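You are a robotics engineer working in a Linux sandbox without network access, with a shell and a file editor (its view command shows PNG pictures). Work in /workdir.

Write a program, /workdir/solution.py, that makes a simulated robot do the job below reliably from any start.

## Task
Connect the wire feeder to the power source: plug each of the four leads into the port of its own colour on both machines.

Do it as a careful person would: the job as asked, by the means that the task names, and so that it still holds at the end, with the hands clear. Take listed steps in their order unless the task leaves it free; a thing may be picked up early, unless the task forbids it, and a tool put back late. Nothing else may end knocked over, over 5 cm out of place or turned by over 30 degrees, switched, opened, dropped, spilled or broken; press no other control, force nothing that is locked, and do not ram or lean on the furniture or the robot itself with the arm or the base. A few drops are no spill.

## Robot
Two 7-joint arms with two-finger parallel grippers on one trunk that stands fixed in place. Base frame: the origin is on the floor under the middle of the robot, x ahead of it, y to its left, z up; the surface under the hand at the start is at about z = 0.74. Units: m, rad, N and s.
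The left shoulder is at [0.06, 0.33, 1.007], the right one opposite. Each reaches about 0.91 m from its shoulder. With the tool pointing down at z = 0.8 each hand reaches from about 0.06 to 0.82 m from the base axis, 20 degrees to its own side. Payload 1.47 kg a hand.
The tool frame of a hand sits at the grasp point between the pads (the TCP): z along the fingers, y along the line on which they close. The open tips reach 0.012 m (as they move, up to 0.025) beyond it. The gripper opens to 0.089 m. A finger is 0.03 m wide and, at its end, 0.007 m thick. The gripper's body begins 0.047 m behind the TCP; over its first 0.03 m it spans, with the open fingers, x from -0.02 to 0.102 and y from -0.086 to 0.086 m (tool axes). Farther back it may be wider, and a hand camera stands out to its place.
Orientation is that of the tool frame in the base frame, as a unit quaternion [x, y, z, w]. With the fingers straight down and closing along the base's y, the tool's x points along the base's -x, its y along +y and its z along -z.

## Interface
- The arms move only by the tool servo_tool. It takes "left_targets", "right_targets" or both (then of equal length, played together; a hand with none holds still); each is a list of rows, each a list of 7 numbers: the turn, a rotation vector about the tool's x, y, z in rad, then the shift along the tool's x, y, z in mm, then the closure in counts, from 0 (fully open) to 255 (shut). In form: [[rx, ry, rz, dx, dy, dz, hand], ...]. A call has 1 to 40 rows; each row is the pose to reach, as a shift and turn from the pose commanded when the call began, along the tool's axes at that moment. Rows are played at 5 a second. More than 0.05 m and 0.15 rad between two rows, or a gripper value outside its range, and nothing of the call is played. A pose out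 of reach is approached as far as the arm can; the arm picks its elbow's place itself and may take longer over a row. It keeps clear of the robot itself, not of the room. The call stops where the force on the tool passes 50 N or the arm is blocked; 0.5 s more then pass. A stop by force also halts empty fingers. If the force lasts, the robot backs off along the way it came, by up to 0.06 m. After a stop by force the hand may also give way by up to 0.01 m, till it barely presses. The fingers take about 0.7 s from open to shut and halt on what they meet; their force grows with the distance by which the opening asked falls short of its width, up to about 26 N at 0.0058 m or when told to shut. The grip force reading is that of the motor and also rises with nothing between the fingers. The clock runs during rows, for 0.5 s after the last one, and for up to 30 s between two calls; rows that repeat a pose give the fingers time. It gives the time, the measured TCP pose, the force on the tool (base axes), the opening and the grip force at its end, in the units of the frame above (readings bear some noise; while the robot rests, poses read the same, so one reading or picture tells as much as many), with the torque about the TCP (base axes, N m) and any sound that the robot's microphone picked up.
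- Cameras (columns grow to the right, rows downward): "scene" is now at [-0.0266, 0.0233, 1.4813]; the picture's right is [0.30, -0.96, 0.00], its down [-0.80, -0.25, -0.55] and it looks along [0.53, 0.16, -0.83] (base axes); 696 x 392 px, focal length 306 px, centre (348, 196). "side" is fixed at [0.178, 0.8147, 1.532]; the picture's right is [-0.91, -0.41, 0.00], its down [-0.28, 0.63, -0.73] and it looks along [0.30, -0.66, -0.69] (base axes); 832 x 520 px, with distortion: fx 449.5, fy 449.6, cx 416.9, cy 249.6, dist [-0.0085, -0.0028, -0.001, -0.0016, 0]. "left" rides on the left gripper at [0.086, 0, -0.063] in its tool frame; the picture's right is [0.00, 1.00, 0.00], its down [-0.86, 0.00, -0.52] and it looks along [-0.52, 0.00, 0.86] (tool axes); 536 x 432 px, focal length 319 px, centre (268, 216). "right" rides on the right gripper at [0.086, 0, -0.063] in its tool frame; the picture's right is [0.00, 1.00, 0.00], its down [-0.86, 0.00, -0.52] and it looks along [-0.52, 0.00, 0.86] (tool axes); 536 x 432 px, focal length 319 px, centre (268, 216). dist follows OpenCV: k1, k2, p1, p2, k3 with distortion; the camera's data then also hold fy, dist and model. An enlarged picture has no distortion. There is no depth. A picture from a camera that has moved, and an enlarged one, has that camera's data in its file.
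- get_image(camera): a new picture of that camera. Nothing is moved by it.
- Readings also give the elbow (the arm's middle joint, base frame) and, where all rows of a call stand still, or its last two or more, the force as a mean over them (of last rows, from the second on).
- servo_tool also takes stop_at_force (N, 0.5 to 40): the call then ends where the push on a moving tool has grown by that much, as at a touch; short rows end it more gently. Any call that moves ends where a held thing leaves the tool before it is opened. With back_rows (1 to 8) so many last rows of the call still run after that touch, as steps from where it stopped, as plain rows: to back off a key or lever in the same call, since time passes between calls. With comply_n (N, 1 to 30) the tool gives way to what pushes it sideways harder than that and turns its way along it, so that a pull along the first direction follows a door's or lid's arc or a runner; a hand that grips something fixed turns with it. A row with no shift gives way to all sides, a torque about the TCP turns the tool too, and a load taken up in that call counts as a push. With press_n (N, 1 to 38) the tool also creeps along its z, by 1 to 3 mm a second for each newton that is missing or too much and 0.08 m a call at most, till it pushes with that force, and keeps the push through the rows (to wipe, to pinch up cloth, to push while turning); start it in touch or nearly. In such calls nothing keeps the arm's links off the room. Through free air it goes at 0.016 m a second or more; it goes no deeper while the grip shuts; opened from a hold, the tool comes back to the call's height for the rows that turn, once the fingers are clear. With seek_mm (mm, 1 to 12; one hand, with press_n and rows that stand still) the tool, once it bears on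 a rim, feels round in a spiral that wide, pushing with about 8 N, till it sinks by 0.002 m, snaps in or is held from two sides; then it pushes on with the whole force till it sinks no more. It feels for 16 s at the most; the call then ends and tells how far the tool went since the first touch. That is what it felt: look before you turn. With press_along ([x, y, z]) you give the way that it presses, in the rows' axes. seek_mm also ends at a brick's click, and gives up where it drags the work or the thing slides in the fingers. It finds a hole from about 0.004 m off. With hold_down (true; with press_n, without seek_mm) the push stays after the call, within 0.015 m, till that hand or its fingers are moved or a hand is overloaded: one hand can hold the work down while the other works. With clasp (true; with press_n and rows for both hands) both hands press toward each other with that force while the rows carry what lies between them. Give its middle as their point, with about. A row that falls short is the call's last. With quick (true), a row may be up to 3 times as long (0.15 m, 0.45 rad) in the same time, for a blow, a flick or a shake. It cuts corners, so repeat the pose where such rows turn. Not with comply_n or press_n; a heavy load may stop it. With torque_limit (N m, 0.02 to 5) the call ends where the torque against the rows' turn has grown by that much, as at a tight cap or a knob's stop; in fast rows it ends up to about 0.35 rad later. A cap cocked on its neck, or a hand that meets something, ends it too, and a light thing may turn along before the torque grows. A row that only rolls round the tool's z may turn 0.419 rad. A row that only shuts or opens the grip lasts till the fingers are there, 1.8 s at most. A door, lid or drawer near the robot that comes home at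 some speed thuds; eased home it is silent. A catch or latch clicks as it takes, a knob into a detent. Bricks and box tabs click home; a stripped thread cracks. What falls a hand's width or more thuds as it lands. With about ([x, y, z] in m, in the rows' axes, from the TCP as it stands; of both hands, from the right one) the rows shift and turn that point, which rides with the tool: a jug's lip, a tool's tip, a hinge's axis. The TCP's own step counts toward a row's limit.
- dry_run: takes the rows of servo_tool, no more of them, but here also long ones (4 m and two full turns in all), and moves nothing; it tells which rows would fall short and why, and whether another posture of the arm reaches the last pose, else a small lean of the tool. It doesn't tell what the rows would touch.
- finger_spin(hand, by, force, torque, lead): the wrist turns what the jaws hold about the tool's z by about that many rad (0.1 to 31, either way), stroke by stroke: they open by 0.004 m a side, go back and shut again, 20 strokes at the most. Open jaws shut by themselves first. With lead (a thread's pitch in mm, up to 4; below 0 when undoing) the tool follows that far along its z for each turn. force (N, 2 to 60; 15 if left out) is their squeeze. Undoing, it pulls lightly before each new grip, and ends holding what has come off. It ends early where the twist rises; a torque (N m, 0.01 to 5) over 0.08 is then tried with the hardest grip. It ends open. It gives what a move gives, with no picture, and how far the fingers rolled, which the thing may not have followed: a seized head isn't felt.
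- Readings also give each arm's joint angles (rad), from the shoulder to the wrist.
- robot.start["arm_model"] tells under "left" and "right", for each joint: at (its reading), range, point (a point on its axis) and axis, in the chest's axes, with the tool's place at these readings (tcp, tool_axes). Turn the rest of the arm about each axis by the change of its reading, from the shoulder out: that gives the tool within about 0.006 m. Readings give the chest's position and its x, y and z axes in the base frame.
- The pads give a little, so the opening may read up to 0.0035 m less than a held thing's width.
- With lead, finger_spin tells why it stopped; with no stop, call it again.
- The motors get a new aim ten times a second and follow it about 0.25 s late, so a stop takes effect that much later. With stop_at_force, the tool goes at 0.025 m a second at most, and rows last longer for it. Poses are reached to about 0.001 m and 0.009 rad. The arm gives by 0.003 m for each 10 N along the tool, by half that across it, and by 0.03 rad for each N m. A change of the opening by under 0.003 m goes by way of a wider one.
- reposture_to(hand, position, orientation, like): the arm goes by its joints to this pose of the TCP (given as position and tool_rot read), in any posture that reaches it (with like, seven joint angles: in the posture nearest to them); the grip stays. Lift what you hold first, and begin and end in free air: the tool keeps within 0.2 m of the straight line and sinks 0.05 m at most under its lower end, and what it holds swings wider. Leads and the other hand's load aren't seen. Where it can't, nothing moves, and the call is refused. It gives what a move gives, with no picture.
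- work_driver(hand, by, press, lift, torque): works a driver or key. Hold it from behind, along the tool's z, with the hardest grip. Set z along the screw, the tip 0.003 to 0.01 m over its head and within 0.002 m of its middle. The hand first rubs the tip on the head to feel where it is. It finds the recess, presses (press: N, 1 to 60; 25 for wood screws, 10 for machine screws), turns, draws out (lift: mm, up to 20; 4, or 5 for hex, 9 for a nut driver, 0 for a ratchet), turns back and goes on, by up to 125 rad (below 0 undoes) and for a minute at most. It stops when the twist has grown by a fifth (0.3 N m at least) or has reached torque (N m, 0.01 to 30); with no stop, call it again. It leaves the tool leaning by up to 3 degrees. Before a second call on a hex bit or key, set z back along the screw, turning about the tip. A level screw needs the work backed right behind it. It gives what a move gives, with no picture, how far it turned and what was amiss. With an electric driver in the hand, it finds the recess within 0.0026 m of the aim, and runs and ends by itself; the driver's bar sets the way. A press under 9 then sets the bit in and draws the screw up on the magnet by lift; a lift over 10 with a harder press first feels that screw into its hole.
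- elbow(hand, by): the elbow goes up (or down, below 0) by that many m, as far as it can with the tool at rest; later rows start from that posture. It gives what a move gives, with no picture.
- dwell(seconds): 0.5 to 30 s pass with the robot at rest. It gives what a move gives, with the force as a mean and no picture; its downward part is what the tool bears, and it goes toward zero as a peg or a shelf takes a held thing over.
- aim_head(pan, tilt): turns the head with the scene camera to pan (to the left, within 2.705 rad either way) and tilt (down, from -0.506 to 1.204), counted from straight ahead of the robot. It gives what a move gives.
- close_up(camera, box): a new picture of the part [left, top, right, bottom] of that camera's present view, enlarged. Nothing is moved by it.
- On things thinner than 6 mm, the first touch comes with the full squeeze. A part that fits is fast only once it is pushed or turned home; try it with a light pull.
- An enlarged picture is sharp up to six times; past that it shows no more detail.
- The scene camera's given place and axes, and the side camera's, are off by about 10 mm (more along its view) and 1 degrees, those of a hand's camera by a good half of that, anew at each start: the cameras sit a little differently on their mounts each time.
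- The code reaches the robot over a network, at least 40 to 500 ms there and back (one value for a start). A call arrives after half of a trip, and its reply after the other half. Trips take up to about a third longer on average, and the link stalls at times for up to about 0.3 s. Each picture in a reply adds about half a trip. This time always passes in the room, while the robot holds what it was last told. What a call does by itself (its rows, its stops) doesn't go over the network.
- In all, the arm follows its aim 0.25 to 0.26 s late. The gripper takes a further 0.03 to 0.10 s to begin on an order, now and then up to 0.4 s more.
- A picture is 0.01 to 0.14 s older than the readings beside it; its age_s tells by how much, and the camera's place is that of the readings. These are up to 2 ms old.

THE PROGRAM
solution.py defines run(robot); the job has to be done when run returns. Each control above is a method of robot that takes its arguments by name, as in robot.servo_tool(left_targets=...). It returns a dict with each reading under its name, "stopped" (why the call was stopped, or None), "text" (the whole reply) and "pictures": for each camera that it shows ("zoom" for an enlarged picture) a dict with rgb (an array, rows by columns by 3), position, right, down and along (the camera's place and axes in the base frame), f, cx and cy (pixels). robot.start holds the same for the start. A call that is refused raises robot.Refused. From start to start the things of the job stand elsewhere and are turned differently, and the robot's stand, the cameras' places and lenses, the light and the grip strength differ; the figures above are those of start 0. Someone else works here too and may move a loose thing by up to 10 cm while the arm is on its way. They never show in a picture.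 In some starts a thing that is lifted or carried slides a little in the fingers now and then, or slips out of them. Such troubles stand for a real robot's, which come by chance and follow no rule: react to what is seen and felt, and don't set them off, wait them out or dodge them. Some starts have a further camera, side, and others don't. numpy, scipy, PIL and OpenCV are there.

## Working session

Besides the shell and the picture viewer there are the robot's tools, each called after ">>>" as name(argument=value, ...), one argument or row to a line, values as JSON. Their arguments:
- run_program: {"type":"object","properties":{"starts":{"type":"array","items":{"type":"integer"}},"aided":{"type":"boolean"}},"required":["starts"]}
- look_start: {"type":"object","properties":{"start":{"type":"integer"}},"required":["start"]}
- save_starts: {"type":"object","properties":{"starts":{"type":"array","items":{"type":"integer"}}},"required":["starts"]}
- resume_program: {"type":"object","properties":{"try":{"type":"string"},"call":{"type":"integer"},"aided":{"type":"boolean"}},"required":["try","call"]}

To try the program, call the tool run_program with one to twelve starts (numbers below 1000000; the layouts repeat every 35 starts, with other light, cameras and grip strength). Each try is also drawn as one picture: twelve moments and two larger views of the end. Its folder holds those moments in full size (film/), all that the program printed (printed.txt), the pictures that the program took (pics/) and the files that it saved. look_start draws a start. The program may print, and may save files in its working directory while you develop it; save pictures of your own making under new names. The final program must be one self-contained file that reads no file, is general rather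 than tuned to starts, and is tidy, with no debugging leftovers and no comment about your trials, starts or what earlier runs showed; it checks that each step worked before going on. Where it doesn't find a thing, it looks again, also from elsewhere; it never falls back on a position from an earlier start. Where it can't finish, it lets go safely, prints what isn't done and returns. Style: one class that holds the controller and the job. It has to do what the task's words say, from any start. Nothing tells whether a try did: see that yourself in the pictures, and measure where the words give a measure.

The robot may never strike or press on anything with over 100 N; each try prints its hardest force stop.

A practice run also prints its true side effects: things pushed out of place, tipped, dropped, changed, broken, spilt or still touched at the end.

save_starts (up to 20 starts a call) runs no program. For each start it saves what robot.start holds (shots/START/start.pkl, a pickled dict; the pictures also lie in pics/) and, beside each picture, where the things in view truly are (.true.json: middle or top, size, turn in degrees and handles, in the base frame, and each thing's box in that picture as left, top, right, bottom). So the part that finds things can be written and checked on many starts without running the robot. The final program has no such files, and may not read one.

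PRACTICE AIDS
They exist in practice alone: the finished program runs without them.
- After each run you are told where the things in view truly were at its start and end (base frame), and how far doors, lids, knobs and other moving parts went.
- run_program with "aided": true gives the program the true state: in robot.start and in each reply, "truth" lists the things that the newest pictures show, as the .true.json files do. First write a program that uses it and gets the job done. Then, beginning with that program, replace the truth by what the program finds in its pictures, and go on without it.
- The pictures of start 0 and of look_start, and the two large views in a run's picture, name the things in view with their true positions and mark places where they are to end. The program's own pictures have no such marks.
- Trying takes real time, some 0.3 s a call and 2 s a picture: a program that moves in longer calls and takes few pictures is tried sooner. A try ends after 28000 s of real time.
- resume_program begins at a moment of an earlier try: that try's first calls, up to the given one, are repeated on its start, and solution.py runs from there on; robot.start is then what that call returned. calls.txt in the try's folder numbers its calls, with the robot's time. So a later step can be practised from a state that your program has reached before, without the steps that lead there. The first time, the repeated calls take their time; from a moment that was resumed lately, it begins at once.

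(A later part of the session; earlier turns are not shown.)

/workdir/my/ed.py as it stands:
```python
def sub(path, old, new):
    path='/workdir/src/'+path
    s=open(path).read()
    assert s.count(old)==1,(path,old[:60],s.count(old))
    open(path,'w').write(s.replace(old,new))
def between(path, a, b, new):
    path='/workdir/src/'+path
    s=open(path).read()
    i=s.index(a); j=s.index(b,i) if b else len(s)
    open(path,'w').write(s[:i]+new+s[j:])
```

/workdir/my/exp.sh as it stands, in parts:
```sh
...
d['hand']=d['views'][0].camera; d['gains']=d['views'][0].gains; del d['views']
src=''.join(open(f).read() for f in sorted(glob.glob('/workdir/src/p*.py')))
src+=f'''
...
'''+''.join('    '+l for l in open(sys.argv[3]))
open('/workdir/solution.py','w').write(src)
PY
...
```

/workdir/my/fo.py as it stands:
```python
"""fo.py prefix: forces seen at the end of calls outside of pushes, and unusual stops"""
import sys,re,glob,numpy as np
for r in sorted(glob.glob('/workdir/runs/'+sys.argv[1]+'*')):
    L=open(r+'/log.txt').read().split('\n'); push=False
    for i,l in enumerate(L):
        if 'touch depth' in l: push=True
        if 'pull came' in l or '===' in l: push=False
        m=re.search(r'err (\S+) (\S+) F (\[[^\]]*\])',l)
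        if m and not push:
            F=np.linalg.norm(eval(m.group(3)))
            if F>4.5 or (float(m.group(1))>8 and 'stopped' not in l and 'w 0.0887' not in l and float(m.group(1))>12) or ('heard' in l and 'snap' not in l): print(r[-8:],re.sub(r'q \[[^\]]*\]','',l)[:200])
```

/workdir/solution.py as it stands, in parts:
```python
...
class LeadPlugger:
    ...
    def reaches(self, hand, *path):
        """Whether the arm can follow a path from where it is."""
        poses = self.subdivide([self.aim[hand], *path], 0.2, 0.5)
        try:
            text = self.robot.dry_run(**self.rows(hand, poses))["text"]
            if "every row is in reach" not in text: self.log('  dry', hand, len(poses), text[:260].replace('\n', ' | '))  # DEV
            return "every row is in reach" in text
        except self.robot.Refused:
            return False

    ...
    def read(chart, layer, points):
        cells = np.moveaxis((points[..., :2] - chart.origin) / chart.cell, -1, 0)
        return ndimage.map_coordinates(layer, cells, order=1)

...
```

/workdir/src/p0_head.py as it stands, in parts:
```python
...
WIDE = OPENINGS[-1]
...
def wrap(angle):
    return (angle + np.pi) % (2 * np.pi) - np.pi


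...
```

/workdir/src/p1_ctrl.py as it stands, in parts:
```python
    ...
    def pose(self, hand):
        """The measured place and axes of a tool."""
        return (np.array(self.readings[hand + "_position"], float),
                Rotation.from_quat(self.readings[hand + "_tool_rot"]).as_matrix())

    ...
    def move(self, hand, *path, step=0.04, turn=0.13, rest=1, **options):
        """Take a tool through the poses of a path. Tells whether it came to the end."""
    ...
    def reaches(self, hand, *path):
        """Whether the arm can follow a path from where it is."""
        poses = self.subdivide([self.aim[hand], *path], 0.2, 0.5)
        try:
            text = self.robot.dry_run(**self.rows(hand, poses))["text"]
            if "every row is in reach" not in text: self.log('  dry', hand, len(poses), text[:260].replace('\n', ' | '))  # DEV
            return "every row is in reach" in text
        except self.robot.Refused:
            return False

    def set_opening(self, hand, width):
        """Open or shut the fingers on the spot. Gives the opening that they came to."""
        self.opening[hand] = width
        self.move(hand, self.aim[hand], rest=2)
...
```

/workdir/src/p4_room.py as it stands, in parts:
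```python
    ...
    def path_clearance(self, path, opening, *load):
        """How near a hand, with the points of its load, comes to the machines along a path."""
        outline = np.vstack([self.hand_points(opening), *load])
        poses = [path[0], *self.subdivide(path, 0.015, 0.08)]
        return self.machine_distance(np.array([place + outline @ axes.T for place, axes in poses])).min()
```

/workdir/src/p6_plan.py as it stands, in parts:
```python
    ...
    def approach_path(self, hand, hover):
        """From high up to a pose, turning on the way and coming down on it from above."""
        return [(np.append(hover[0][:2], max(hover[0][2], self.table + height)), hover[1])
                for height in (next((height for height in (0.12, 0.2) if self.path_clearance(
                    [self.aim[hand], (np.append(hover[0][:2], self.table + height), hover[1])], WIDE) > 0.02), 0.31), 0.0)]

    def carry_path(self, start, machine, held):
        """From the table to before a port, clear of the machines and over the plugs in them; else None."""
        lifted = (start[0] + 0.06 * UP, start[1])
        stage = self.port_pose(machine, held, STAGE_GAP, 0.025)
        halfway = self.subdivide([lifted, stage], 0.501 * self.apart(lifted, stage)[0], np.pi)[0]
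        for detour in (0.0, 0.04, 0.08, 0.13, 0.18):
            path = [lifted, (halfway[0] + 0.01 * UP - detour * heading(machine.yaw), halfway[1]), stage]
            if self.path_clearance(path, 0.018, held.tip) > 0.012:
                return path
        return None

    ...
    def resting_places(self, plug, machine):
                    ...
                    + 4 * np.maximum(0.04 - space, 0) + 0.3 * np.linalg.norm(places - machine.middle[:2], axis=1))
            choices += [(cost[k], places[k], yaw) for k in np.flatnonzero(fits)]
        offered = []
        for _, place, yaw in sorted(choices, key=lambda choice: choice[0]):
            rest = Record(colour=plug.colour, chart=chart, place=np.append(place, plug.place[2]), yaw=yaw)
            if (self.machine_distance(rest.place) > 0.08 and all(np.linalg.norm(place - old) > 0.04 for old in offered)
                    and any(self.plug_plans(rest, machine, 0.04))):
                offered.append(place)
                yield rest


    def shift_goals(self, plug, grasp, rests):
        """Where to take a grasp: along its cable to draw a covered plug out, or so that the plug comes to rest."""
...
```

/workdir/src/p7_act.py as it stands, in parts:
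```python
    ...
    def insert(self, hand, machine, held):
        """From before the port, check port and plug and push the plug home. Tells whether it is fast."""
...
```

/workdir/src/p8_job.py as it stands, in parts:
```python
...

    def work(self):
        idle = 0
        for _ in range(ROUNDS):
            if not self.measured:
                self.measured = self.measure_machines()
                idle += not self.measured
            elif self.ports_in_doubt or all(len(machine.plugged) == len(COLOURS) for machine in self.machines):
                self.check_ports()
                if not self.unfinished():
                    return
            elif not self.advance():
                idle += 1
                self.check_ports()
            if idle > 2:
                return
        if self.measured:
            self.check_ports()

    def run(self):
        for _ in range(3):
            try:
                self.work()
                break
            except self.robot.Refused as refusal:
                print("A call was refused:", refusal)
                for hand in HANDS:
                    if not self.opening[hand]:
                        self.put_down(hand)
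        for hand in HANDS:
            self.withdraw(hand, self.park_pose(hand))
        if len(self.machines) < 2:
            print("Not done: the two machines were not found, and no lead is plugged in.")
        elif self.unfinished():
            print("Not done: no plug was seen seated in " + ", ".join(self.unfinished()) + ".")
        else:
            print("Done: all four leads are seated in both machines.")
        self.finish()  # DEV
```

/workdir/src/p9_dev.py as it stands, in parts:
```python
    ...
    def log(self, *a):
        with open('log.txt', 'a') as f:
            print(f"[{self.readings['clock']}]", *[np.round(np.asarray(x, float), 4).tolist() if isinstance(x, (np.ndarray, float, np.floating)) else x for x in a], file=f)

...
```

```bash
cd /workdir && cut -c1-190 runs/023_start49/log.txt | grep -v kept
```

```text
[548.2]    . l [0.5491, 0.2573, 0.8097] err 0.2 0.001 F [-3.7, -0.9, 0.2] w 0.0147 q [-0.4, 0.3, 0.6, 2.5, -2.5, 0.6, 2.7]
[549.6]    . l [0.551, 0.2576, 0.8112] err 2.4 0.005 F [0.4, 0.1, 0.5] w 0.0247 q [-0.4, 0.3, 0.6, 2.5, -2.5, 0.6, 2.7]
[551.2]    . l [0.5254, 0.2537, 0.8556] err 1.4 0.005 F [0.9, 0.3, 0.0] w 0.0247 q [-0.4, 0.0, 0.6, 2.6, -2.4, 0.5, 2.7]
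[553.2]    . l [0.5237, 0.2547, 1.0513] err 1.7 0.007 F [0.1, 0.0, 0.4] w 0.0247 q [-0.1, -0.5, 0.2, 2.6, -1.0, 0.2, 1.2]
[556.8]    . l [0.4059, 0.3615, 1.099] err 0.3 0.002 F [-0.1, -0.2, -0.2] w 0.0884 q [0.5, -0.9, -0.4, 2.4, -0.4, 1.2, 0.3]
[559.5]    . l [0.4816, 0.2147, 0.9474] err 0.3 0.006 F [-0.6, 0.1, 0.1] w 0.0884 q [0.1, -0.4, 0.2, 2.7, -1.1, 0.2, 1.4]
[559.5]    outline red [0.3, -0.2, -0.3, 7.0, 0.3] 0.53
[559.5] PORT red gap -0.2 clear 0.53 coloured 1.0
[559.5]    outline yellow [0.6, 0.2, -0.4, 3.6, -0.9] 0.58
[559.5] PORT yellow gap -0.5 clear 0.58 coloured 1.0
[559.5]    outline blue [-4.4, -0.2, -1.4, 8.5, 0.6] 0.55
[559.5] PORT blue gap 4.8 clear 0.55 coloured 0.84
[559.5]    outline black [0.3, -0.5, -0.2, 10.6, 2.9] 0.5
[559.5] PORT black gap -0.3 clear 0.5 coloured 1.0
[562.3]    . l [0.4819, 0.2153, 1.0509] err 0.9 0.004 F [0.1, 0.2, -0.5] w 0.0884 q [0.3, -0.6, 0.0, 2.6, -0.7, 0.5, 1.0]
[565.1]    . l [0.4061, 0.3614, 1.0992] err 0.6 0.002 F [0.3, 0.5, 0.7] w 0.0884 q [0.5, -0.9, -0.4, 2.4, -0.4, 1.2, 0.3]
[565.1] RESEAT blue
[568.8]    . l [0.5254, 0.2535, 0.8591] err 0.4 0.005 F [0.6, -0.1, -0.6] w 0.023 q [-1.5, -1.0, 1.7, 2.8, -0.5, -0.7, 1.4]
[571.4]    . l [0.549, 0.2572, 0.8255] err 0.5 0.005 F [0.1, -0.3, 0.1] w 0.023 q [-1.6, -1.1, 1.8, 2.7, -0.4, -0.8, 1.4]
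[574.0]    . l [0.5488, 0.2578, 0.8087] err 0.7 0.005 F [0.6, -0.3, 0.7] w 0.023 q [-1.7, -1.2, 1.9, 2.7, -0.3, -0.8, 1.4]
[575.0]    . l [0.5489, 0.2578, 0.8096] err 1.0 0.003 F [0.5, 1.0, 0.0] w 0.023 q [-1.7, -1.2, 1.9, 2.7, -0.3, -0.8, 1.4]
[576.4]    . l [0.55, 0.2577, 0.8094] err 0.7 0.005 F [2.1, 0.4, 0.2] w 0.0149 q [-1.7, -1.2, 1.9, 2.7, -0.3, -0.8, 1.4]
[577.6]    . l [0.55, 0.2577, 0.8094] err 6.7 0.005 F [-0.7, -0.8, 0.0] w 0.0149 q [-1.7, -1.2, 1.9, 2.7, -0.3, -0.8, 1.4] stopped in row 3 (left hand): the force on the tool changed by as m
[577.6] touch depth 0.0099 False
[579.6]    . l [0.5504, 0.2576, 0.8092] err 0.8 0.012 F [-8.6, -1.5, 0.5] w 0.0149 q [-1.7, -1.1, 1.9, 2.7, -0.3, -0.8, 1.4]
[579.6] push 8 depth 0.0102 False
[581.6]    . l [0.5545, 0.2583, 0.8099] err 4.2 0.016 F [-10.6, -1.9, 0.4] w 0.0149 q [-1.7, -1.1, 1.9, 2.6, -0.4, -0.8, 1.4] heard: snap
[581.6] push 14 depth 0.014 True
[583.7]    . l [0.5547, 0.2582, 0.81] err 0.2 0.005 F [-1.9, -0.2, -0.1] w 0.0149 q [-1.7, -1.1, 1.9, 2.6, -0.4, -0.8, 1.4]
[585.7]    . l [0.5547, 0.2582, 0.8101] err 0.1 0.002 F [4.9, 0.7, -0.1] w 0.0149 q [-1.7, -1.1, 1.9, 2.6, -0.4, -0.8, 1.4]
[585.7] pull came -0.0
[587.5]    . l [0.5547, 0.2582, 0.8101] err 0.0 0.003 F [0.4, 0.3, 0.4] w 0.0256 q [-1.7, -1.1, 1.9, 2.6, -0.4, -0.8, 1.4]
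[589.1]    . l [0.5281, 0.2545, 0.8553] err 1.9 0.002 F [-0.6, 0.0, 0.0] w 0.0256 q [-1.5, -0.9, 1.7, 2.8, -0.5, -0.7, 1.3]
[590.9]    . l [0.5284, 0.2545, 1.0506] err 1.6 0.005 F [-0.2, -0.5, 0.6] w 0.0256 q [-0.2, -0.5, 0.3, 2.6, -0.8, 0.1, 1.1]
[594.6]    . l [0.4059, 0.3614, 1.0992] err 0.5 0.002 F [0.1, 0.7, 0.3] w 0.0886 q [0.5, -0.9, -0.4, 2.4, -0.4, 1.2, 0.3]
[597.4]    . r [0.4778, -0.0656, 0.9467] err 0.6 0.004 F [-0.6, -0.4, -0.1] w 0.0885 q [-0.3, -0.2, 0.9, 2.5, -0.9, 0.3, 1.5]
[597.4]    outline red [0.8, 0.4, -1.5, 7.2, -0.5] 0.54
[597.4] PORT red gap -0.4 clear 0.54 coloured 0.86
[597.4]    outline yellow [0.5, 0.1, -1.4, 4.8, 0.6] 0.55
[597.4] PORT yellow gap -0.2 clear 0.55 coloured 1.0
[597.4]    outline blue [1.1, 0.5, -2.0, 8.2, -0.4] 0.53
[597.4] PORT blue gap -0.5 clear 0.53 coloured 1.0
[597.4]    outline black [0.5, 0.2, 0.6, 9.9, -0.3] 0.49
[597.4] PORT black gap -0.7 clear 0.49 coloured 0.84
[600.1]    . r [0.4776, -0.065, 1.0509] err 1.0 0.002 F [-0.2, 0.3, 0.5] w 0.0885 q [0.0, -0.4, 0.6, 2.4, -0.5, 0.5, 1.0]
[602.8]    . r [0.4061, -0.1985, 1.0991] err 0.4 0.003 F [0.0, -0.4, 0.0] w 0.0885 q [0.3, -0.7, 0.1, 2.4, -0.1, 1.1, 0.4]
[605.5]    . l [0.4813, 0.2146, 0.9479] err 0.8 0.006 F [0.4, -0.4, -0.4] w 0.0886 q [0.1, -0.4, 0.2, 2.7, -1.1, 0.2, 1.4]
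[605.5]    outline red [0.4, 0.1, -0.2, 7.1, 0.3] 0.53
[605.5] PORT red gap -0.4 clear 0.53 coloured 1.0
[605.5]    outline yellow [0.8, 0.5, -0.6, 3.2, -1.0] 0.57
[605.5] PORT yellow gap -0.6 clear 0.57 coloured 1.0
[605.5]    outline blue [1.0, -0.0, -3.8, 11.4, 1.6] 0.52
[605.5] PORT blue gap 0.1 clear 0.52 coloured 0.9
[605.5]    outline black [0.2, -0.3, 0.2, 10.1, 2.9] 0.5
[605.5] PORT black gap -0.3 clear 0.5 coloured 1.0
[608.3]    . l [0.4801, 0.2151, 1.0501] err 1.4 0.005 F [0.2, 1.3, -0.1] w 0.0886 q [0.3, -0.6, 0.0, 2.6, -0.7, 0.5, 1.0]
[611.1]    . l [0.4059, 0.3616, 1.0992] err 0.4 0.004 F [-0.5, -1.1, 0.2] w 0.0886 q [0.5, -0.9, -0.4, 2.4, -0.4, 1.2, 0.3]
[613.8]    . r [0.4776, -0.065, 0.9466] err 1.0 0.003 F [-0.2, -0.5, 0.3] w 0.0885 q [-0.3, -0.2, 0.9, 2.5, -0.9, 0.3, 1.5]
[613.8]    outline red [1.2, 0.4, -1.7, 7.3, -0.6] 0.54
[613.8] PORT red gap -0.7 clear 0.54 coloured 0.89
[613.8]    outline yellow [0.6, 0.1, -1.3, 4.5, 0.7] 0.54
[613.8] PORT yellow gap -0.3 clear 0.54 coloured 1.0
[613.8]    outline blue [1.1, 0.5, -1.5, 7.4, -0.5] 0.54
[613.8] PORT blue gap -0.7 clear 0.54 coloured 1.0
[613.8]    outline black [0.6, 0.1, 0.7, 9.9, -0.3] 0.5
[613.8] PORT black gap -0.8 clear 0.5 coloured 0.94
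[616.7]    . r [0.4776, -0.0652, 1.0498] err 0.8 0.003 F [-0.2, 0.1, -0.9] w 0.0885 q [0.0, -0.4, 0.6, 2.4, -0.5, 0.5, 1.0]
[619.4]    . r [0.4059, -0.1982, 1.0985] err 0.3 0.005 F [0.4, 0.2, -0.2] w 0.0885 q [0.3, -0.7, 0.1, 2.4, -0.1, 1.1, 0.4]
[622.1]    . l [0.3304, 0.4596, 1.1398] err 0.6 0.003 F [0.7, -0.4, -0.1] w 0.0886 q [-0.1, -0.8, -0.2, 2.2, -0.1, 1.4, -0.3]
[626.5]    . r [0.3305, -0.46, 1.1397] err 0.6 0.002 F [0.5, -0.2, 0.3] w 0.0885 q [-0.1, -0.8, -0.2, 2.2, -0.1, 1.4, -0.3]
ports [('red', [0.584, 0.198, 0.79]), ('red', [0.574, -0.164, 0.79]), ('yellow', [0.594, 0.135, 0.79]), ('yellow', [0.578, 0.028, 0.79]), ('blue', [0.574, 0.261, 0.79]), ('blue', [0.576, -0.
```

```bash
cd /workdir && cat > final.sh <<'E'
#!/bin/bash
# builds solution.py without the development lines
cd /workdir
python3 - <<'PY'
import glob,re
src=''.join(open(f).read() for f in sorted(glob.glob('/workdir/src/p*.py')))
src=re.sub(r' *# DEVBEGIN.*?# DEVEND\n','',src,flags=re.S)
src=''.join(l for l in src.splitlines(True) if not l.rstrip().endswith('# DEV'))
open('/workdir/solution.py','w').write(src)
for n,l in enumerate(src.splitlines(),1):
    if len(l)>120 or l!=l.rstrip() or 'DEV' in l or 'self.log' in l: print(n,len(l),l)
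print(len(src.splitlines()),'lines')
for m in re.finditer(r'\n\n\n    ',src): print('double blank at',src[:m.start()].count('\n'))
PY
python3 -m py_compile solution.py
E
chmod +x final.sh; ./final.sh
cat > my/lint.py <<'E'
import ast,re,collections
src=open('/workdir/solution.py').read()
tree=ast.parse(src)
words=collections.Counter(re.findall(r'\w+',src))
for n in ast.walk(tree):
    if isinstance(n,ast.FunctionDef):
        if len(re.findall(r'(\.|\b)'+n.name+r'\b',src))<2: print('unused fn',n.name)
        st={x.id for x in ast.walk(n) if isinstance(x,ast.Name) and isinstance(x.ctx,ast.Store)}
        ld={x.id for x in ast.walk(n) if isinstance(x,ast.Name) and isinstance(x.ctx,ast.Load)}
        args={a.arg for a in n.args.args}
        for v in (st|args)-ld-{'_'}: print('unused var',n.name,v)
        if n.end_lineno-n.lineno>36: print('long',n.name,n.end_lineno-n.lineno)
for n in tree.body:
    if isinstance(n,ast.Assign) and words[n.targets[0].id]<2: print('unused const',n.targets[0].id)
    if isinstance(n,(ast.Import,ast.ImportFrom)):
        for a in n.names:
            if words[a.asname or a.name]<2: print('unused import',a.name)
at=collections.Counter((x.attr,type(x.ctx).__name__) for x in ast.walk(tree) if isinstance(x,ast.Attribute))
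kw={k.arg for x in ast.walk(tree) if isinstance(x,ast.Call) and getattr(x.func,'id','')=='Record' for k in x.keywords}
for a in kw|{a for a,c in at if c=='Store'}:
    if not at[(a,'Load')]: print('attr never read',a)
cls=[n for n in tree.body if isinstance(n,ast.ClassDef)][0]
meths={n.name for n in cls.body if isinstance(n,ast.FunctionDef)}
selfat={x.attr for x in ast.walk(cls) if isinstance(x,ast.Attribute) and getattr(x.value,'id','')=='self'}
stored={x.attr for x in ast.walk(cls) if isinstance(x,ast.Attribute) and getattr(x.value,'id','')=='self' and isinstance(x.ctx,ast.Store)}
print('undefined self attrs',selfat-meths-stored,'unused methods',meths-selfat)
E
python3 my/lint.py
```

```text
682 123         return Record(colour=colour, chart=chart, place=np.append(place, self.table + radius), yaw=wrap(yaw + np.pi * end),
926 123                     [self.aim[hand], (np.append(hover[0][:2], self.table + height), hover[1])], WIDE) > 0.02), 0.31), 0.0)]
1127 121         self.move(hand, self.aim[hand], press_along=(way @ self.aim[hand][1]).tolist(), press_n=force, rest=6, **options)
1391 lines
double blank at 1004
unused fn __init__
undefined self attrs set() unused methods {'run', '__init__'}
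```

```bash
cd /workdir && python3 - <<'E'
import sys; sys.path.insert(0,'my')
from ed import *
sub('p5_leads.py','''        return Record(colour=colour, chart=chart, place=np.append(place, self.table + radius), yaw=wrap(yaw + np.pi * end),
                      parts=np.round([-fit.fun, fullness, ends, tails[end], tails[1 - end], pins[end], pins[1 - end]], 2),  # DEV
                      score=0.5 * (fullness - fit.fun) + 0.3 * (min(tails[end], 0.8) - 0.8) - 0.5 * max(ends - 0.3, 0))
''','''        score = 0.5 * (fullness - fit.fun) + 0.3 * (min(tails[end], 0.8) - 0.8) - 0.5 * max(ends - 0.3, 0)
        return Record(colour=colour, chart=chart, place=np.append(place, self.table + radius),
                      parts=np.round([-fit.fun, fullness, ends, tails[end], tails[1 - end], pins[end], pins[1 - end]], 2),  # DEV
                      yaw=wrap(yaw + np.pi * end), score=score)
''')
between('p6_plan.py','''        return [(np.append(hover[0][:2], max(hover[0][2], self.table + height)), hover[1])''','''
    def carry_path''','''        place, axes = hover
        for height in (0.12, 0.2, 0.31):
            over = np.append(place[:2], max(place[2], self.table + height)), axes
            if self.path_clearance([self.aim[hand], over], WIDE) > 0.02:
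                break
        return [over, hover]
''')
sub('p6_plan.py','''                yield rest


''','''                yield rest

''')
sub('p7_act.py','''        self.move(hand, self.aim[hand], press_along=(way @ self.aim[hand][1]).tolist(), press_n=force, rest=6, **options)
''','''        pose = self.aim[hand]
        self.move(hand, pose, press_along=(way @ pose[1]).tolist(), press_n=force, rest=6, **options)
''')
sub('p1_ctrl.py','''            if "every row is in reach" not in text: self.log('  dry', hand, len(poses), text[:260].replace('\\n', ' | '))  # DEV
            return "every row is in reach" in text
        except self.robot.Refused:
            return False
''','''        except self.robot.Refused:
            return False
        if "every row is in reach" not in text: self.log('  dry', hand, len(poses), text[:260].replace('\\n', ' | '))  # DEV
        return "every row is in reach" in text
''')
sub('p8_job.py','''            except self.robot.Refused as refusal:
                print("A call was refused:", refusal)
''','''            except (self.robot.Refused, ValueError, IndexError, cv2.error) as trouble:
                print("A step could not be carried out:", trouble)
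                import traceback; traceback.print_exc()  # DEV
''')
sub('p8_job.py','''    def work(self):
''','''    def work(self):
        """Measure, plug in and check, round by round, till all plugs are seen seated or nothing more can be done."""
''')
sub('p8_job.py','''    def run(self):
''','''    def run(self):
        """Do the job, end with both hands empty and clear, and tell how it stands."""
''')
E
./final.sh; python3 my/lint.py; ./build.sh; rm -rf src_bak3; cp -r src src_bak3
```

```text
1397 lines
unused fn __init__
undefined self attrs set() unused methods {'__init__', 'run'}
```

>>> run_program(
  starts=[35,38,39,40,41,42,43,45,46,47],
)

```text
start 35: the program ran to its end; ended at 596 s after 299 calls; force stops 0; side effects: none; picture: runs/024_start35/film.png
truly, at the start (base frame, m): blue water hose middle [0.282, 0.185, 0.744]; blue plug middle [0.242, 0.484, 0.747], turned 8.0 degrees; blue plug middle [0.322, -0.114, 0.747], turned -172.0 degrees; yellow gas hose middle [0.446, 0.205, 0.743]; yellow plug middle [0.442, 0.507, 0.747], turned 0.0 degrees; yellow plug middle [0.441, -0.097, 0.747], turned 173.0 degrees; black power cable middle [0.403, 0.117, 0.746]; black plug middle [0.408, 0.42, 0.749], turned -1.0 degrees; black plug middle [0.415, -0.186, 0.749], turned -173.0 degrees; red return hose middle [0.414, 0.013, 0.745]; red plug middle [0.468, 0.308, 0.748], turned -16.0 degrees; red plug middle [0.366, -0.285, 0.747], turned 172.0 degrees; power source middle [0.71, 0.308, 0.855], turned -91.0 degrees
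truly, at the end (base frame, m): blue water hose middle [0.434, 0.181, 0.765]; blue plug middle [0.568, 0.343, 0.79], turned -91.0 degrees; blue plug middle [0.562, -0.025, 0.79], turned -108.0 degrees; yellow gas hose middle [0.482, 0.231, 0.77]; yellow plug middle [0.564, 0.216, 0.79], turned -92.0 degrees; yellow plug middle [0.6, 0.097, 0.79], turned -105.0 degrees; black power cable middle [0.444, 0.225, 0.766]; black plug middle [0.569, 0.407, 0.79], turned -90.0 degrees; black plug middle [0.581, 0.036, 0.79], turned -107.0 degrees; red return hose middle [0.442, 0.143, 0.765]; red plug middle [0.566, 0.28, 0.79], turned -92.0 degrees; red plug middle [0.542, -0.085, 0.79], turned -109.0 degrees; white sample box lid flap middle [0.417, -0.55, 0.741], turned to 0.0 degrees (shut 90.0, open 0.0); white sample box left lid wing middle [0.313, -0.647, 0.741], turned to 0.0 degrees (shut 90.0, open 0.0); white sample box lid middle [0.417, -0.65, 0.741], turned to 0.0 degrees (shut 90.0, open 0.0)
truly, parts that move: white sample box lid flap turns from 90 (shut) to 0 (open) degrees: 0 at the start, 0 to 0 on the way, 0 at the end; white sample box left lid wing turns from 90 (shut) to 0 (open) degrees: 0 at the start, 0 to 0 on the way, 0 at the end; white sample box lid turns from 90 (shut) to 0 (open) degrees: 0 at the start, 0 to 0 on the way, 0 at the end
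Done: all four leads are seated in both machines.
setbacks [{}, {}]

start 38: the program ran to its end; ended at 629 s after 335 calls; force stops 0; side effects: none; picture: runs/024_start38/film.png
truly, at the start (base frame, m): blue water hose middle [0.418, 0.124, 0.745]; blue plug middle [0.407, 0.424, 0.747], turned 2.0 degrees; blue plug middle [0.381, -0.168, 0.748], turned 158.0 degrees; yellow gas hose middle [0.394, 0.007, 0.743]; yellow plug middle [0.33, 0.302, 0.747], turned 13.0 degrees; yellow plug middle [0.458, -0.288, 0.747], turned -169.0 degrees; black power cable middle [0.509, -0.08, 0.747]; black plug middle [0.441, 0.215, 0.749], turned -166.0 degrees; black plug middle [0.552, -0.379, 0.75], turned 2.0 degrees; red return hose middle [0.526, -0.012, 0.744]; red plug middle [0.503, 0.285, 0.747], turned 10.0 degrees; red plug middle [0.5, -0.309, 0.747], turned 176.0 degrees
truly, at the end (base frame, m): blue water hose middle [0.427, 0.059, 0.765]; blue plug middle [0.55, 0.237, 0.79], turned -80.0 degrees; blue plug middle [0.565, -0.137, 0.79], turned -99.0 degrees; yellow gas hose middle [0.423, 0.062, 0.768]; yellow plug middle [0.57, 0.112, 0.79], turned -82.0 degrees; yellow plug middle [0.584, -0.011, 0.79], turned -98.0 degrees; black power cable middle [0.426, 0.099, 0.767]; black plug middle [0.539, 0.301, 0.79], turned 100.0 degrees; black plug middle [0.575, -0.074, 0.79], turned 81.0 degrees; red return hose middle [0.428, -0.008, 0.762]; red plug middle [0.559, 0.174, 0.79], turned -80.0 degrees; red plug middle [0.556, -0.2, 0.79], turned -99.0 degrees
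truly, parts that move: white sample box lid flap turns from 90 (shut) to 0 (open) degrees: 0 at the start, 0 to 0 on the way, 0 at the end; white sample box lid turns from 90 (shut) to 0 (open) degrees: 0 at the start, 0 to 0 on the way, 0 at the end; white sample box right lid wing turns from 90 (shut) to 0 (open) degrees: 0 at the start, 0 to 0 on the way, 0 at the end
Done: all four leads are seated in both machines.
setbacks [{'red': 1}, {'red': 1}]

start 39: the program ran to its end; ended at 594 s after 354 calls; force stops 0; side effects: none; picture: runs/024_start39/film.png
truly, at the start (base frame, m): blue water hose middle [0.297, 0.161, 0.744]; blue plug middle [0.313, 0.463, 0.747], turned -3.0 degrees; blue plug middle [0.281, -0.141, 0.747], turned 177.0 degrees; yellow gas hose middle [0.398, 0.131, 0.743]; yellow plug middle [0.408, 0.432, 0.747], turned -2.0 degrees; yellow plug middle [0.388, -0.17, 0.747], turned -179.0 degrees; black power cable middle [0.437, -0.007, 0.744]; black plug middle [0.513, 0.284, 0.749], turned -21.0 degrees; black plug middle [0.419, -0.308, 0.749], turned -177.0 degrees; red return hose middle [0.513, 0.173, 0.744]; red plug middle [0.561, 0.471, 0.747], turned -10.0 degrees; red plug middle [0.459, -0.124, 0.747], turned 170.0 degrees
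truly, at the end (base frame, m): blue water hose middle [0.452, 0.075, 0.773]; blue plug middle [0.578, 0.268, 0.79], turned -89.0 degrees; blue plug middle [0.575, -0.121, 0.79], turned -84.0 degrees; yellow gas hose middle [0.419, 0.078, 0.763]; yellow plug middle [0.579, 0.14, 0.79], turned -90.0 degrees; yellow plug middle [0.561, 0.006, 0.79], turned -83.0 degrees; black power cable middle [0.454, 0.136, 0.763]; black plug middle [0.578, 0.332, 0.79], turned -89.0 degrees; black plug middle [0.568, -0.057, 0.79], turned -85.0 degrees; red return hose middle [0.461, 0.007, 0.76]; red plug middle [0.579, 0.204, 0.79], turned -89.0 degrees; red plug middle [0.581, -0.184, 0.79], turned -85.0 degrees; white sample box lid flap middle [0.417, -0.6, 0.741], turned to 0.0 degrees (shut 90.0, open 0.0)
truly, parts that move: white sample box lid flap turns from 90 (shut) to 0 (open) degrees: 0 at the start, 0 to 0 on the way, 0 at the end
Done: all four leads are seated in both machines.
setbacks [{'red': 1, 'black': 1}, {'black': 1}]

start 40: the program ran to its end; ended at 619 s after 379 calls; force stops 0; side effects: none; picture: runs/024_start40/film.png
truly, at the start (base frame, m): blue water hose middle [0.332, -0.083, 0.744]; blue plug middle [0.326, 0.219, 0.747], turned 1.0 degrees; blue plug middle [0.339, -0.385, 0.747], turned -179.0 degrees; yellow gas hose middle [0.428, -0.02, 0.743]; yellow plug middle [0.425, 0.281, 0.747], turned 0.0 degrees; yellow plug middle [0.429, -0.323, 0.747], turned -180.0 degrees; black power cable middle [0.528, 0.019, 0.746]; black plug middle [0.47, 0.315, 0.749], turned 10.0 degrees; black plug middle [0.584, -0.277, 0.749], turned -169.0 degrees; red return hose middle [0.513, 0.118, 0.744]; red plug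 middle [0.482, 0.418, 0.747], turned 6.0 degrees; red plug middle [0.54, -0.182, 0.747], turned -174.0 degrees
truly, at the end (base frame, m): blue water hose middle [0.471, 0.036, 0.77]; blue plug middle [0.602, 0.221, 0.79], turned -70.0 degrees; blue plug middle [0.612, -0.142, 0.79], turned -93.0 degrees; yellow gas hose middle [0.48, 0.043, 0.766]; yellow plug middle [0.645, 0.101, 0.79], turned -71.0 degrees; yellow plug middle [0.619, -0.014, 0.79], turned -93.0 degrees; black power cable middle [0.466, 0.088, 0.762]; black plug middle [0.58, 0.282, 0.79], turned -70.0 degrees; black plug middle [0.616, -0.078, 0.79], turned -93.0 degrees; red return hose middle [0.486, -0.03, 0.761]; red plug middle [0.623, 0.161, 0.79], turned -70.0 degrees; red plug middle [0.608, -0.206, 0.79], turned -93.0 degrees
truly, parts that move: white sample box lid flap turns from 90 (shut) to 0 (open) degrees: 0 at the start, 0 to 0 on the way, 0 at the end; white sample box left lid wing turns from 90 (shut) to 0 (open) degrees: 0 at the start, 0 to 0 on the way, 0 at the end; white sample box lid turns from 90 (shut) to 0 (open) degrees: 0 at the start, 0 to 0 on the way, 0 at the end
Done: all four leads are seated in both machines.
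setbacks [{'red': 5}, {'black': 1}]

start 41: the program ran to its end; ended at 696 s after 425 calls; force stops 0; side effects: none; picture: runs/024_start41/film.png
truly, at the start (base frame, m): blue water hose middle [0.366, -0.07, 0.745]; blue plug middle [0.306, 0.223, 0.747], turned 9.0 degrees; blue plug middle [0.382, -0.365, 0.747], turned 174.0 degrees; yellow gas hose middle [0.383, -0.086, 0.743]; yellow plug middle [0.397, 0.211, 0.747], turned 12.0 degrees; yellow plug middle [0.297, -0.372, 0.747], turned 164.0 degrees; black power cable middle [0.509, 0.0, 0.744]; black plug middle [0.46, 0.299, 0.749], turned 9.0 degrees; black plug middle [0.554, -0.298, 0.749], turned -171.0 degrees; red return hose middle [0.554, -0.079, 0.744]; red plug middle [0.527, 0.222, 0.747], turned 5.0 degrees; red plug middle [0.575, -0.38, 0.747], turned -175.0 degrees; power source middle [0.729, 0.21, 0.855], turned -96.0 degrees
truly, at the end (base frame, m): blue water hose middle [0.469, 0.072, 0.77]; blue plug middle [0.59, 0.256, 0.79], turned -95.0 degrees; blue plug middle [0.595, -0.139, 0.79], turned -97.0 degrees; yellow gas hose middle [0.44, 0.076, 0.764]; yellow plug middle [0.577, 0.129, 0.79], turned -96.0 degrees; yellow plug middle [0.608, -0.012, 0.79], turned -95.0 degrees; black power cable middle [0.477, 0.131, 0.767]; black plug middle [0.596, 0.319, 0.79], turned -94.0 degrees; black plug middle [0.601, -0.075, 0.79], turned -97.0 degrees; red return hose middle [0.469, 0.003, 0.76]; red plug middle [0.583, 0.192, 0.79], turned -95.0 degrees; red plug middle [0.59, -0.203, 0.789], turned -96.0 degrees
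truly, parts that move: white sample box lid flap turns from 90 (shut) to 0 (open) degrees: 0 at the start, 0 to 0 on the way, 0 at the end; white sample box right lid wing turns from 90 (shut) to 0 (open) degrees: 0 at the start, 0 to 0 on the way, 0 at the end; white sample box lid turns from 90 (shut) to 0 (open) degrees: 0 at the start, 0 to 0 on the way, 0 at the end; white sample box left lid wing turns from 90 (shut) to 0 (open) degrees: 0 at the start, 0 to 0 on the way, 0 at the end
Done: all four leads are seated in both machines.
setbacks [{'red': 1}, {'red': 3, 'black': 2}]

start 42: the program ran to its end; ended at 644 s after 405 calls; force stops 0; side effects: none; picture: runs/024_start42/film.png
truly, at the start (base frame, m): blue water hose middle [0.345, -0.053, 0.744]; blue plug middle [0.363, 0.249, 0.747], turned -3.0 degrees; blue plug middle [0.328, -0.354, 0.747], turned 177.0 degrees; yellow gas hose middle [0.402, -0.058, 0.743]; yellow plug middle [0.416, 0.244, 0.747], turned -3.0 degrees; yellow plug middle [0.385, -0.36, 0.747], turned 177.0 degrees; black power cable middle [0.456, 0.04, 0.744]; black plug middle [0.462, 0.343, 0.749], turned -2.0 degrees; black plug middle [0.445, -0.261, 0.749], turned 178.0 degrees; red return hose middle [0.531, 0.12, 0.744]; red plug middle [0.549, 0.421, 0.747], turned -4.0 degrees; red plug middle [0.508, -0.181, 0.747], turned 176.0 degrees
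truly, at the end (base frame, m): blue water hose middle [0.452, 0.049, 0.772]; blue plug middle [0.563, 0.233, 0.79], turned -92.0 degrees; blue plug middle [0.596, -0.147, 0.79], turned -93.0 degrees; yellow gas hose middle [0.427, 0.043, 0.763]; yellow plug middle [0.557, 0.106, 0.79], turned -93.0 degrees; yellow plug middle [0.603, -0.02, 0.79], turned -92.0 degrees; black power cable middle [0.46, 0.109, 0.763]; black plug middle [0.565, 0.297, 0.79], turned -92.0 degrees; black plug middle [0.6, -0.083, 0.79], turned -93.0 degrees; red return hose middle [0.454, -0.015, 0.762]; red plug middle [0.56, 0.169, 0.79], turned -92.0 degrees; red plug middle [0.593, -0.211, 0.79], turned -93.0 degrees
truly, parts that move: white sample box lid flap turns from 90 (shut) to 0 (open) degrees: 0 at the start, 0 to 0 on the way, 0 at the end; white sample box left lid wing turns from 90 (shut) to 0 (open) degrees: 0 at the start, 0 to 0 on the way, 0 at the end
Done: all four leads are seated in both machines.
setbacks [{'red': 2, 'yellow': 2}, {'red': 1, 'black': 1}]

start 43: the program ran to its end; ended at 643 s after 337 calls; force stops 0; side effects: none; picture: runs/024_start43/film.png
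truly, at the start (base frame, m): blue water hose middle [0.327, 0.097, 0.744]; blue plug middle [0.336, 0.399, 0.747], turned -2.0 degrees; blue plug middle [0.318, -0.204, 0.747], turned 178.0 degrees; yellow gas hose middle [0.424, 0.161, 0.743]; yellow plug middle [0.439, 0.463, 0.747], turned -3.0 degrees; yellow plug middle [0.407, -0.14, 0.747], turned 177.0 degrees; black power cable middle [0.467, 0.044, 0.744]; black plug middle [0.476, 0.346, 0.749], turned -2.0 degrees; black plug middle [0.453, -0.257, 0.749], turned 178.0 degrees; red return hose middle [0.555, -0.022, 0.744]; red plug middle [0.558, 0.28, 0.747], turned -1.0 degrees; red plug middle [0.547, -0.324, 0.747], turned 179.0 degrees
truly, at the end (base frame, m): blue water hose middle [0.473, 0.114, 0.768]; blue plug middle [0.626, 0.28, 0.79], turned -78.0 degrees; blue plug middle [0.596, -0.074, 0.79], turned -103.0 degrees; yellow gas hose middle [0.488, 0.13, 0.766]; yellow plug middle [0.651, 0.155, 0.79], turned -79.0 degrees; yellow plug middle [0.625, 0.05, 0.79], turned -103.0 degrees; black power cable middle [0.477, 0.172, 0.763]; black plug middle [0.612, 0.342, 0.79], turned -78.0 degrees; black plug middle [0.611, -0.012, 0.79], turned -103.0 degrees; red return hose middle [0.477, 0.051, 0.761]; red plug middle [0.638, 0.217, 0.79], turned -79.0 degrees; red plug middle [0.581, -0.136, 0.79], turned -103.0 degrees; white sample box lid flap middle [0.467, -0.6, 0.741], turned to 0.0 degrees (shut 90.0, open 0.0)
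truly, parts that move: white sample box lid flap turns from 90 (shut) to 0 (open) degrees: 0 at the start, 0 to 0 on the way, 0 at the end; white sample box right lid wing turns from 90 (shut) to 0 (open) degrees: 0 at the start, 0 to 0 on the way, 0 at the end; white sample box lid turns from 90 (shut) to 0 (open) degrees: 0 at the start, 0 to 0 on the way, 0 at the end
Done: all four leads are seated in both machines.
setbacks [{'red': 1}, {'red': 1}]

start 45: the program ran to its end; ended at 556 s after 334 calls; force stops 0; side effects: none; picture: runs/024_start45/film.png
truly, at the start (base frame, m): blue water hose middle [0.284, 0.07, 0.744]; blue plug middle [0.254, 0.37, 0.747], turned 6.0 degrees; blue plug middle [0.313, -0.231, 0.747], turned -174.0 degrees; yellow gas hose middle [0.338, 0.087, 0.743]; yellow plug middle [0.305, 0.387, 0.747], turned 6.0 degrees; yellow plug middle [0.369, -0.214, 0.747], turned -174.0 degrees; black power cable middle [0.416, -0.055, 0.746]; black plug middle [0.382, 0.246, 0.749], turned 6.0 degrees; black plug middle [0.438, -0.356, 0.749], turned -177.0 degrees; red return hose middle [0.433, 0.018, 0.744]; red plug middle [0.45, 0.319, 0.747], turned -3.0 degrees; red plug middle [0.411, -0.283, 0.747], turned 177.0 degrees; power source middle [0.652, 0.191, 0.855], turned -90.0 degrees
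truly, at the end (base frame, m): blue water hose middle [0.383, 0.046, 0.773]; blue plug middle [0.508, 0.222, 0.79], turned -90.0 degrees; blue plug middle [0.523, -0.143, 0.79], turned -93.0 degrees; yellow gas hose middle [0.367, 0.056, 0.765]; yellow plug middle [0.509, 0.095, 0.79], turned -90.0 degrees; yellow plug middle [0.53, -0.016, 0.79], turned -93.0 degrees; black power cable middle [0.391, 0.093, 0.761]; black plug middle [0.508, 0.286, 0.79], turned -88.0 degrees; black plug middle [0.526, -0.079, 0.79], turned -93.0 degrees; red return hose middle [0.398, 0.01, 0.765]; red plug middle [0.509, 0.159, 0.79], turned -91.0 degrees; red plug middle [0.519, -0.206, 0.79], turned -95.0 degrees; white sample box lid flap middle [0.417, -0.649, 0.741], turned to 0.0 degrees (shut 90.0, open 0.0)
truly, parts that move: white sample box lid flap turns from 90 (shut) to 0 (open) degrees: 0 at the start, 0 to 0 on the way, 0 at the end; white sample box lid turns from 90 (shut) to 0 (open) degrees: 0 at the start, 0 to 0 on the way, 0 at the end
Done: all four leads are seated in both machines.
setbacks [{'red': 1}, {'red': 1}]

start 46: the program ran to its end; ended at 589 s after 364 calls; force stops 0; side effects: none; picture: runs/024_start46/film.png
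truly, at the start (base frame, m): blue water hose middle [0.314, 0.139, 0.744]; blue plug middle [0.317, 0.441, 0.747], turned 0.0 degrees; blue plug middle [0.312, -0.163, 0.747], turned 180.0 degrees; yellow gas hose middle [0.457, 0.144, 0.743]; yellow plug middle [0.437, 0.445, 0.747], turned 4.0 degrees; yellow plug middle [0.475, -0.157, 0.747], turned -177.0 degrees; black power cable middle [0.442, -0.002, 0.746]; black plug middle [0.492, 0.294, 0.749], turned -15.0 degrees; black plug middle [0.397, -0.299, 0.749], turned 170.0 degrees; red return hose middle [0.551, 0.013, 0.744]; red plug middle [0.544, 0.315, 0.747], turned 1.0 degrees; red plug middle [0.554, -0.289, 0.747], turned -179.0 degrees; wire feeder middle [0.721, -0.065, 0.835], turned -90.0 degrees
truly, at the end (base frame, m): blue water hose middle [0.449, 0.092, 0.768]; blue plug middle [0.579, 0.28, 0.79], turned -81.0 degrees; blue plug middle [0.578, -0.097, 0.79], turned -90.0 degrees; yellow gas hose middle [0.447, 0.113, 0.763]; yellow plug middle [0.598, 0.154, 0.79], turned -82.0 degrees; yellow plug middle [0.578, 0.03, 0.79], turned -89.0 degrees; black power cable middle [0.447, 0.152, 0.763]; black plug middle [0.569, 0.343, 0.79], turned -81.0 degrees; black plug middle [0.578, -0.033, 0.79], turned -91.0 degrees; red return hose middle [0.458, 0.023, 0.762]; red plug middle [0.589, 0.217, 0.79], turned -81.0 degrees; red plug middle [0.579, -0.161, 0.79], turned -90.0 degrees; white sample box lid flap middle [0.417, -0.6, 0.741], turned to 0.0 degrees (shut 90.0, open 0.0)
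truly, parts that move: white sample box lid flap turns from 90 (shut) to 0 (open) degrees: 0 at the start, 0 to 0 on the way, 0 at the end; white sample box right lid wing turns from 90 (shut) to 0 (open) degrees: 0 at the start, 0 to 0 on the way, 0 at the end; white sample box lid turns from 90 (shut) to 0 (open) degrees: 0 at the start, 0 to 0 on the way, 0 at the end
Done: all four leads are seated in both machines.
setbacks [{'red': 1}, {'red': 1, 'yellow': 1}]

start 47: the program ran to its end; ended at 688 s after 354 calls; force stops 0; side effects: none; picture: runs/024_start47/film.png
truly, at the start (base frame, m): blue water hose middle [0.367, -0.078, 0.744]; blue plug middle [0.396, 0.222, 0.748], turned -10.0 degrees; blue plug middle [0.348, -0.379, 0.747], turned 176.0 degrees; yellow gas hose middle [0.412, 0.055, 0.743]; yellow plug middle [0.373, 0.355, 0.747], turned 5.0 degrees; yellow plug middle [0.45, -0.244, 0.747], turned -173.0 degrees; black power cable middle [0.502, 0.061, 0.744]; black plug middle [0.501, 0.363, 0.749], turned 0.0 degrees; black plug middle [0.498, -0.241, 0.749], turned 180.0 degrees; red return hose middle [0.584, -0.013, 0.744]; red plug middle [0.533, 0.284, 0.747], turned 9.0 degrees; red plug middle [0.63, -0.312, 0.747], turned -171.0 degrees
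truly, at the end (base frame, m): blue water hose middle [0.503, 0.02, 0.769]; blue plug middle [0.61, 0.21, 0.79], turned -81.0 degrees; blue plug middle [0.657, -0.164, 0.79], turned -92.0 degrees; yellow gas hose middle [0.492, 0.032, 0.765]; yellow plug middle [0.629, 0.084, 0.79], turned -82.0 degrees; yellow plug middle [0.663, -0.036, 0.79], turned -92.0 degrees; black power cable middle [0.503, 0.079, 0.765]; black plug middle [0.601, 0.273, 0.79], turned -81.0 degrees; black plug middle [0.66, -0.1, 0.79], turned -93.0 degrees; red return hose middle [0.51, -0.046, 0.761]; red plug middle [0.619, 0.147, 0.79], turned -81.0 degrees; red plug middle [0.653, -0.228, 0.79], turned -93.0 degrees
truly, parts that move: white sample box lid flap turns from 90 (shut) to 0 (open) degrees: 0 at the start, 0 to 0 on the way, 0 at the end; white sample box right lid wing turns from 90 (shut) to 0 (open) degrees: 0 at the start, 0 to 0 on the way, 0 at the end; white sample box lid turns from 90 (shut) to 0 (open) degrees: 0 at the start, 0 to 0 on the way, 0 at the end
Done: all four leads are seated in both machines.
setbacks [{'red': 1, 'blue': 1}, {'red': 1}]
```

```bash
cd /workdir; python3 my/ev.py 024 -q | cut -c1-330; python3 my/fo.py 024 | cut -c1-220 | head -50
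```

```text
024_start35
   pushes [14, 18, 18, 18, 18, 18, 18, 18] ports 8 gap -0.9 0.1 clear 0.51 col 0.67 [(-0.9, 0.57, 0.67, '37')]
024_start38
   pushes [18, 18, 14, 18, 18, 18, 18, 18] ports 8 gap -1.1 0.8 clear 0.49 col 0.96 []
024_start39
   BLOCKED[20.8] [53.5] k1 LAY left red [0.560,0.470] 80 spot [0.560,0.470] by [-0.045,-0.015] L 0.0 ahead 0.0 lean 0.0 clutter 0 => not in
   pushes [18, 22, 18, 18, 18, 18, 18, 18] ports 8 gap -0.4 -0.0 clear 0.52 col 0.94 []
024_start40
   [138.8] k7 LAY left red [0.490,0.315] 77 spot [0.490,0.315] by [0.015,-0.075] L 0.0 ahead 0.0 lean 0.0 clutter 0 NO GRIP(k8) => not in
   [156.4] k9 LAY left red [0.490,0.314] 76 spot [0.490,0.314] by [0.015,-0.075] L 0.0 ahead 0.0 lean 0.0 clutter 0 NO GRIP(k10) => not in
   [174.0] k11 deliver left red hover(k12 cl17 mv0.0024) NO GRIP(k12) => not in
   [194.8] k13 deliver left red NO GRIP(k14) => not in
   [244.4] k17 deliver left red SEEK at 0.0017(k20) => IN
   pushes [18, 18, 18, 18, 18, 18, 18, 18] ports 8 gap -0.9 -0.1 clear 0.5 col 0.88 []
024_start41
   [136.0] k7 LAY right red [0.57,-0.288] -84 spot [0.54,-0.085] by [-0.077,0.157] L 0.211 ahead -0.0 lean 0.0 clutter 85 NO GRIP(k8) => not in
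   [159.3] k9 LAY right red [0.569,-0.288] -84 spot [0.544,-0.124] by [-0.032,0.172] L 0.172 ahead 0.0 lean 0.6 clutter 93 NO GRIP(k10) => not in
   [219.5] k13 deliver right red push 26 depth 0.0121 False(k16) => IN
   pushes [18, 18, 14, 14, 18, 18, 18, 14] ports 8 gap -0.1 0.9 clear 0.52 col 0.78 []
024_start42
   [362.1] k26 LAY left yellow [0.404,0.248] 86 spot [0.404,0.248] by [0.069,-0.033] L 0.0 ahead 0.02 lean 0.0 clutter 34 NO GRIP(k27) => not in
   pushes [18, 18, 18, 18, 18, 18, 18, 14] ports 8 gap -0.3 0.6 clear 0.51 col 0.91 []
024_start43
   pushes [14, 18, 14, 18, 18, 18, 18, 18] ports 8 gap -0.3 0.8 clear 0.54 col 0.67 [(-0.1, 0.58, 0.67, '41')]
024_start45
   pushes [18, 18, 18, 18, 18, 18, 18, 18] ports 8 gap -0.4 0.1 clear 0.5 col 0.9 []
024_start46
   [403.9] k27 deliver right black hold(k30 [2.5, 0.75] 0.53) SEEK at 0.0018(k30) => IN
   pushes [18, 18, 18, 18, 18, 22, 18, 18] ports 8 gap -1.1 0.4 clear 0.52 col 0.9 []
024_start47
   [500.5] k29 deliver left blue OUT[523.0] => not in
   pushes [18, 18, 18, 18, 18, 18, 18, 18] ports 8 gap -1.4 0.4 clear 0.52 col 0.89 []
_start41 [394.6]    . r [0.4842, -0.1875, 0.7827] err 2.8 0.007 F [2.6, -1.5, 4.4] w 0.0272 
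_start42 [373.8]    . l [0.4094, 0.2685, 0.7777] err 5.6 0.009 F [-0.8, 0.5, 14.8] w 0.0002 
```

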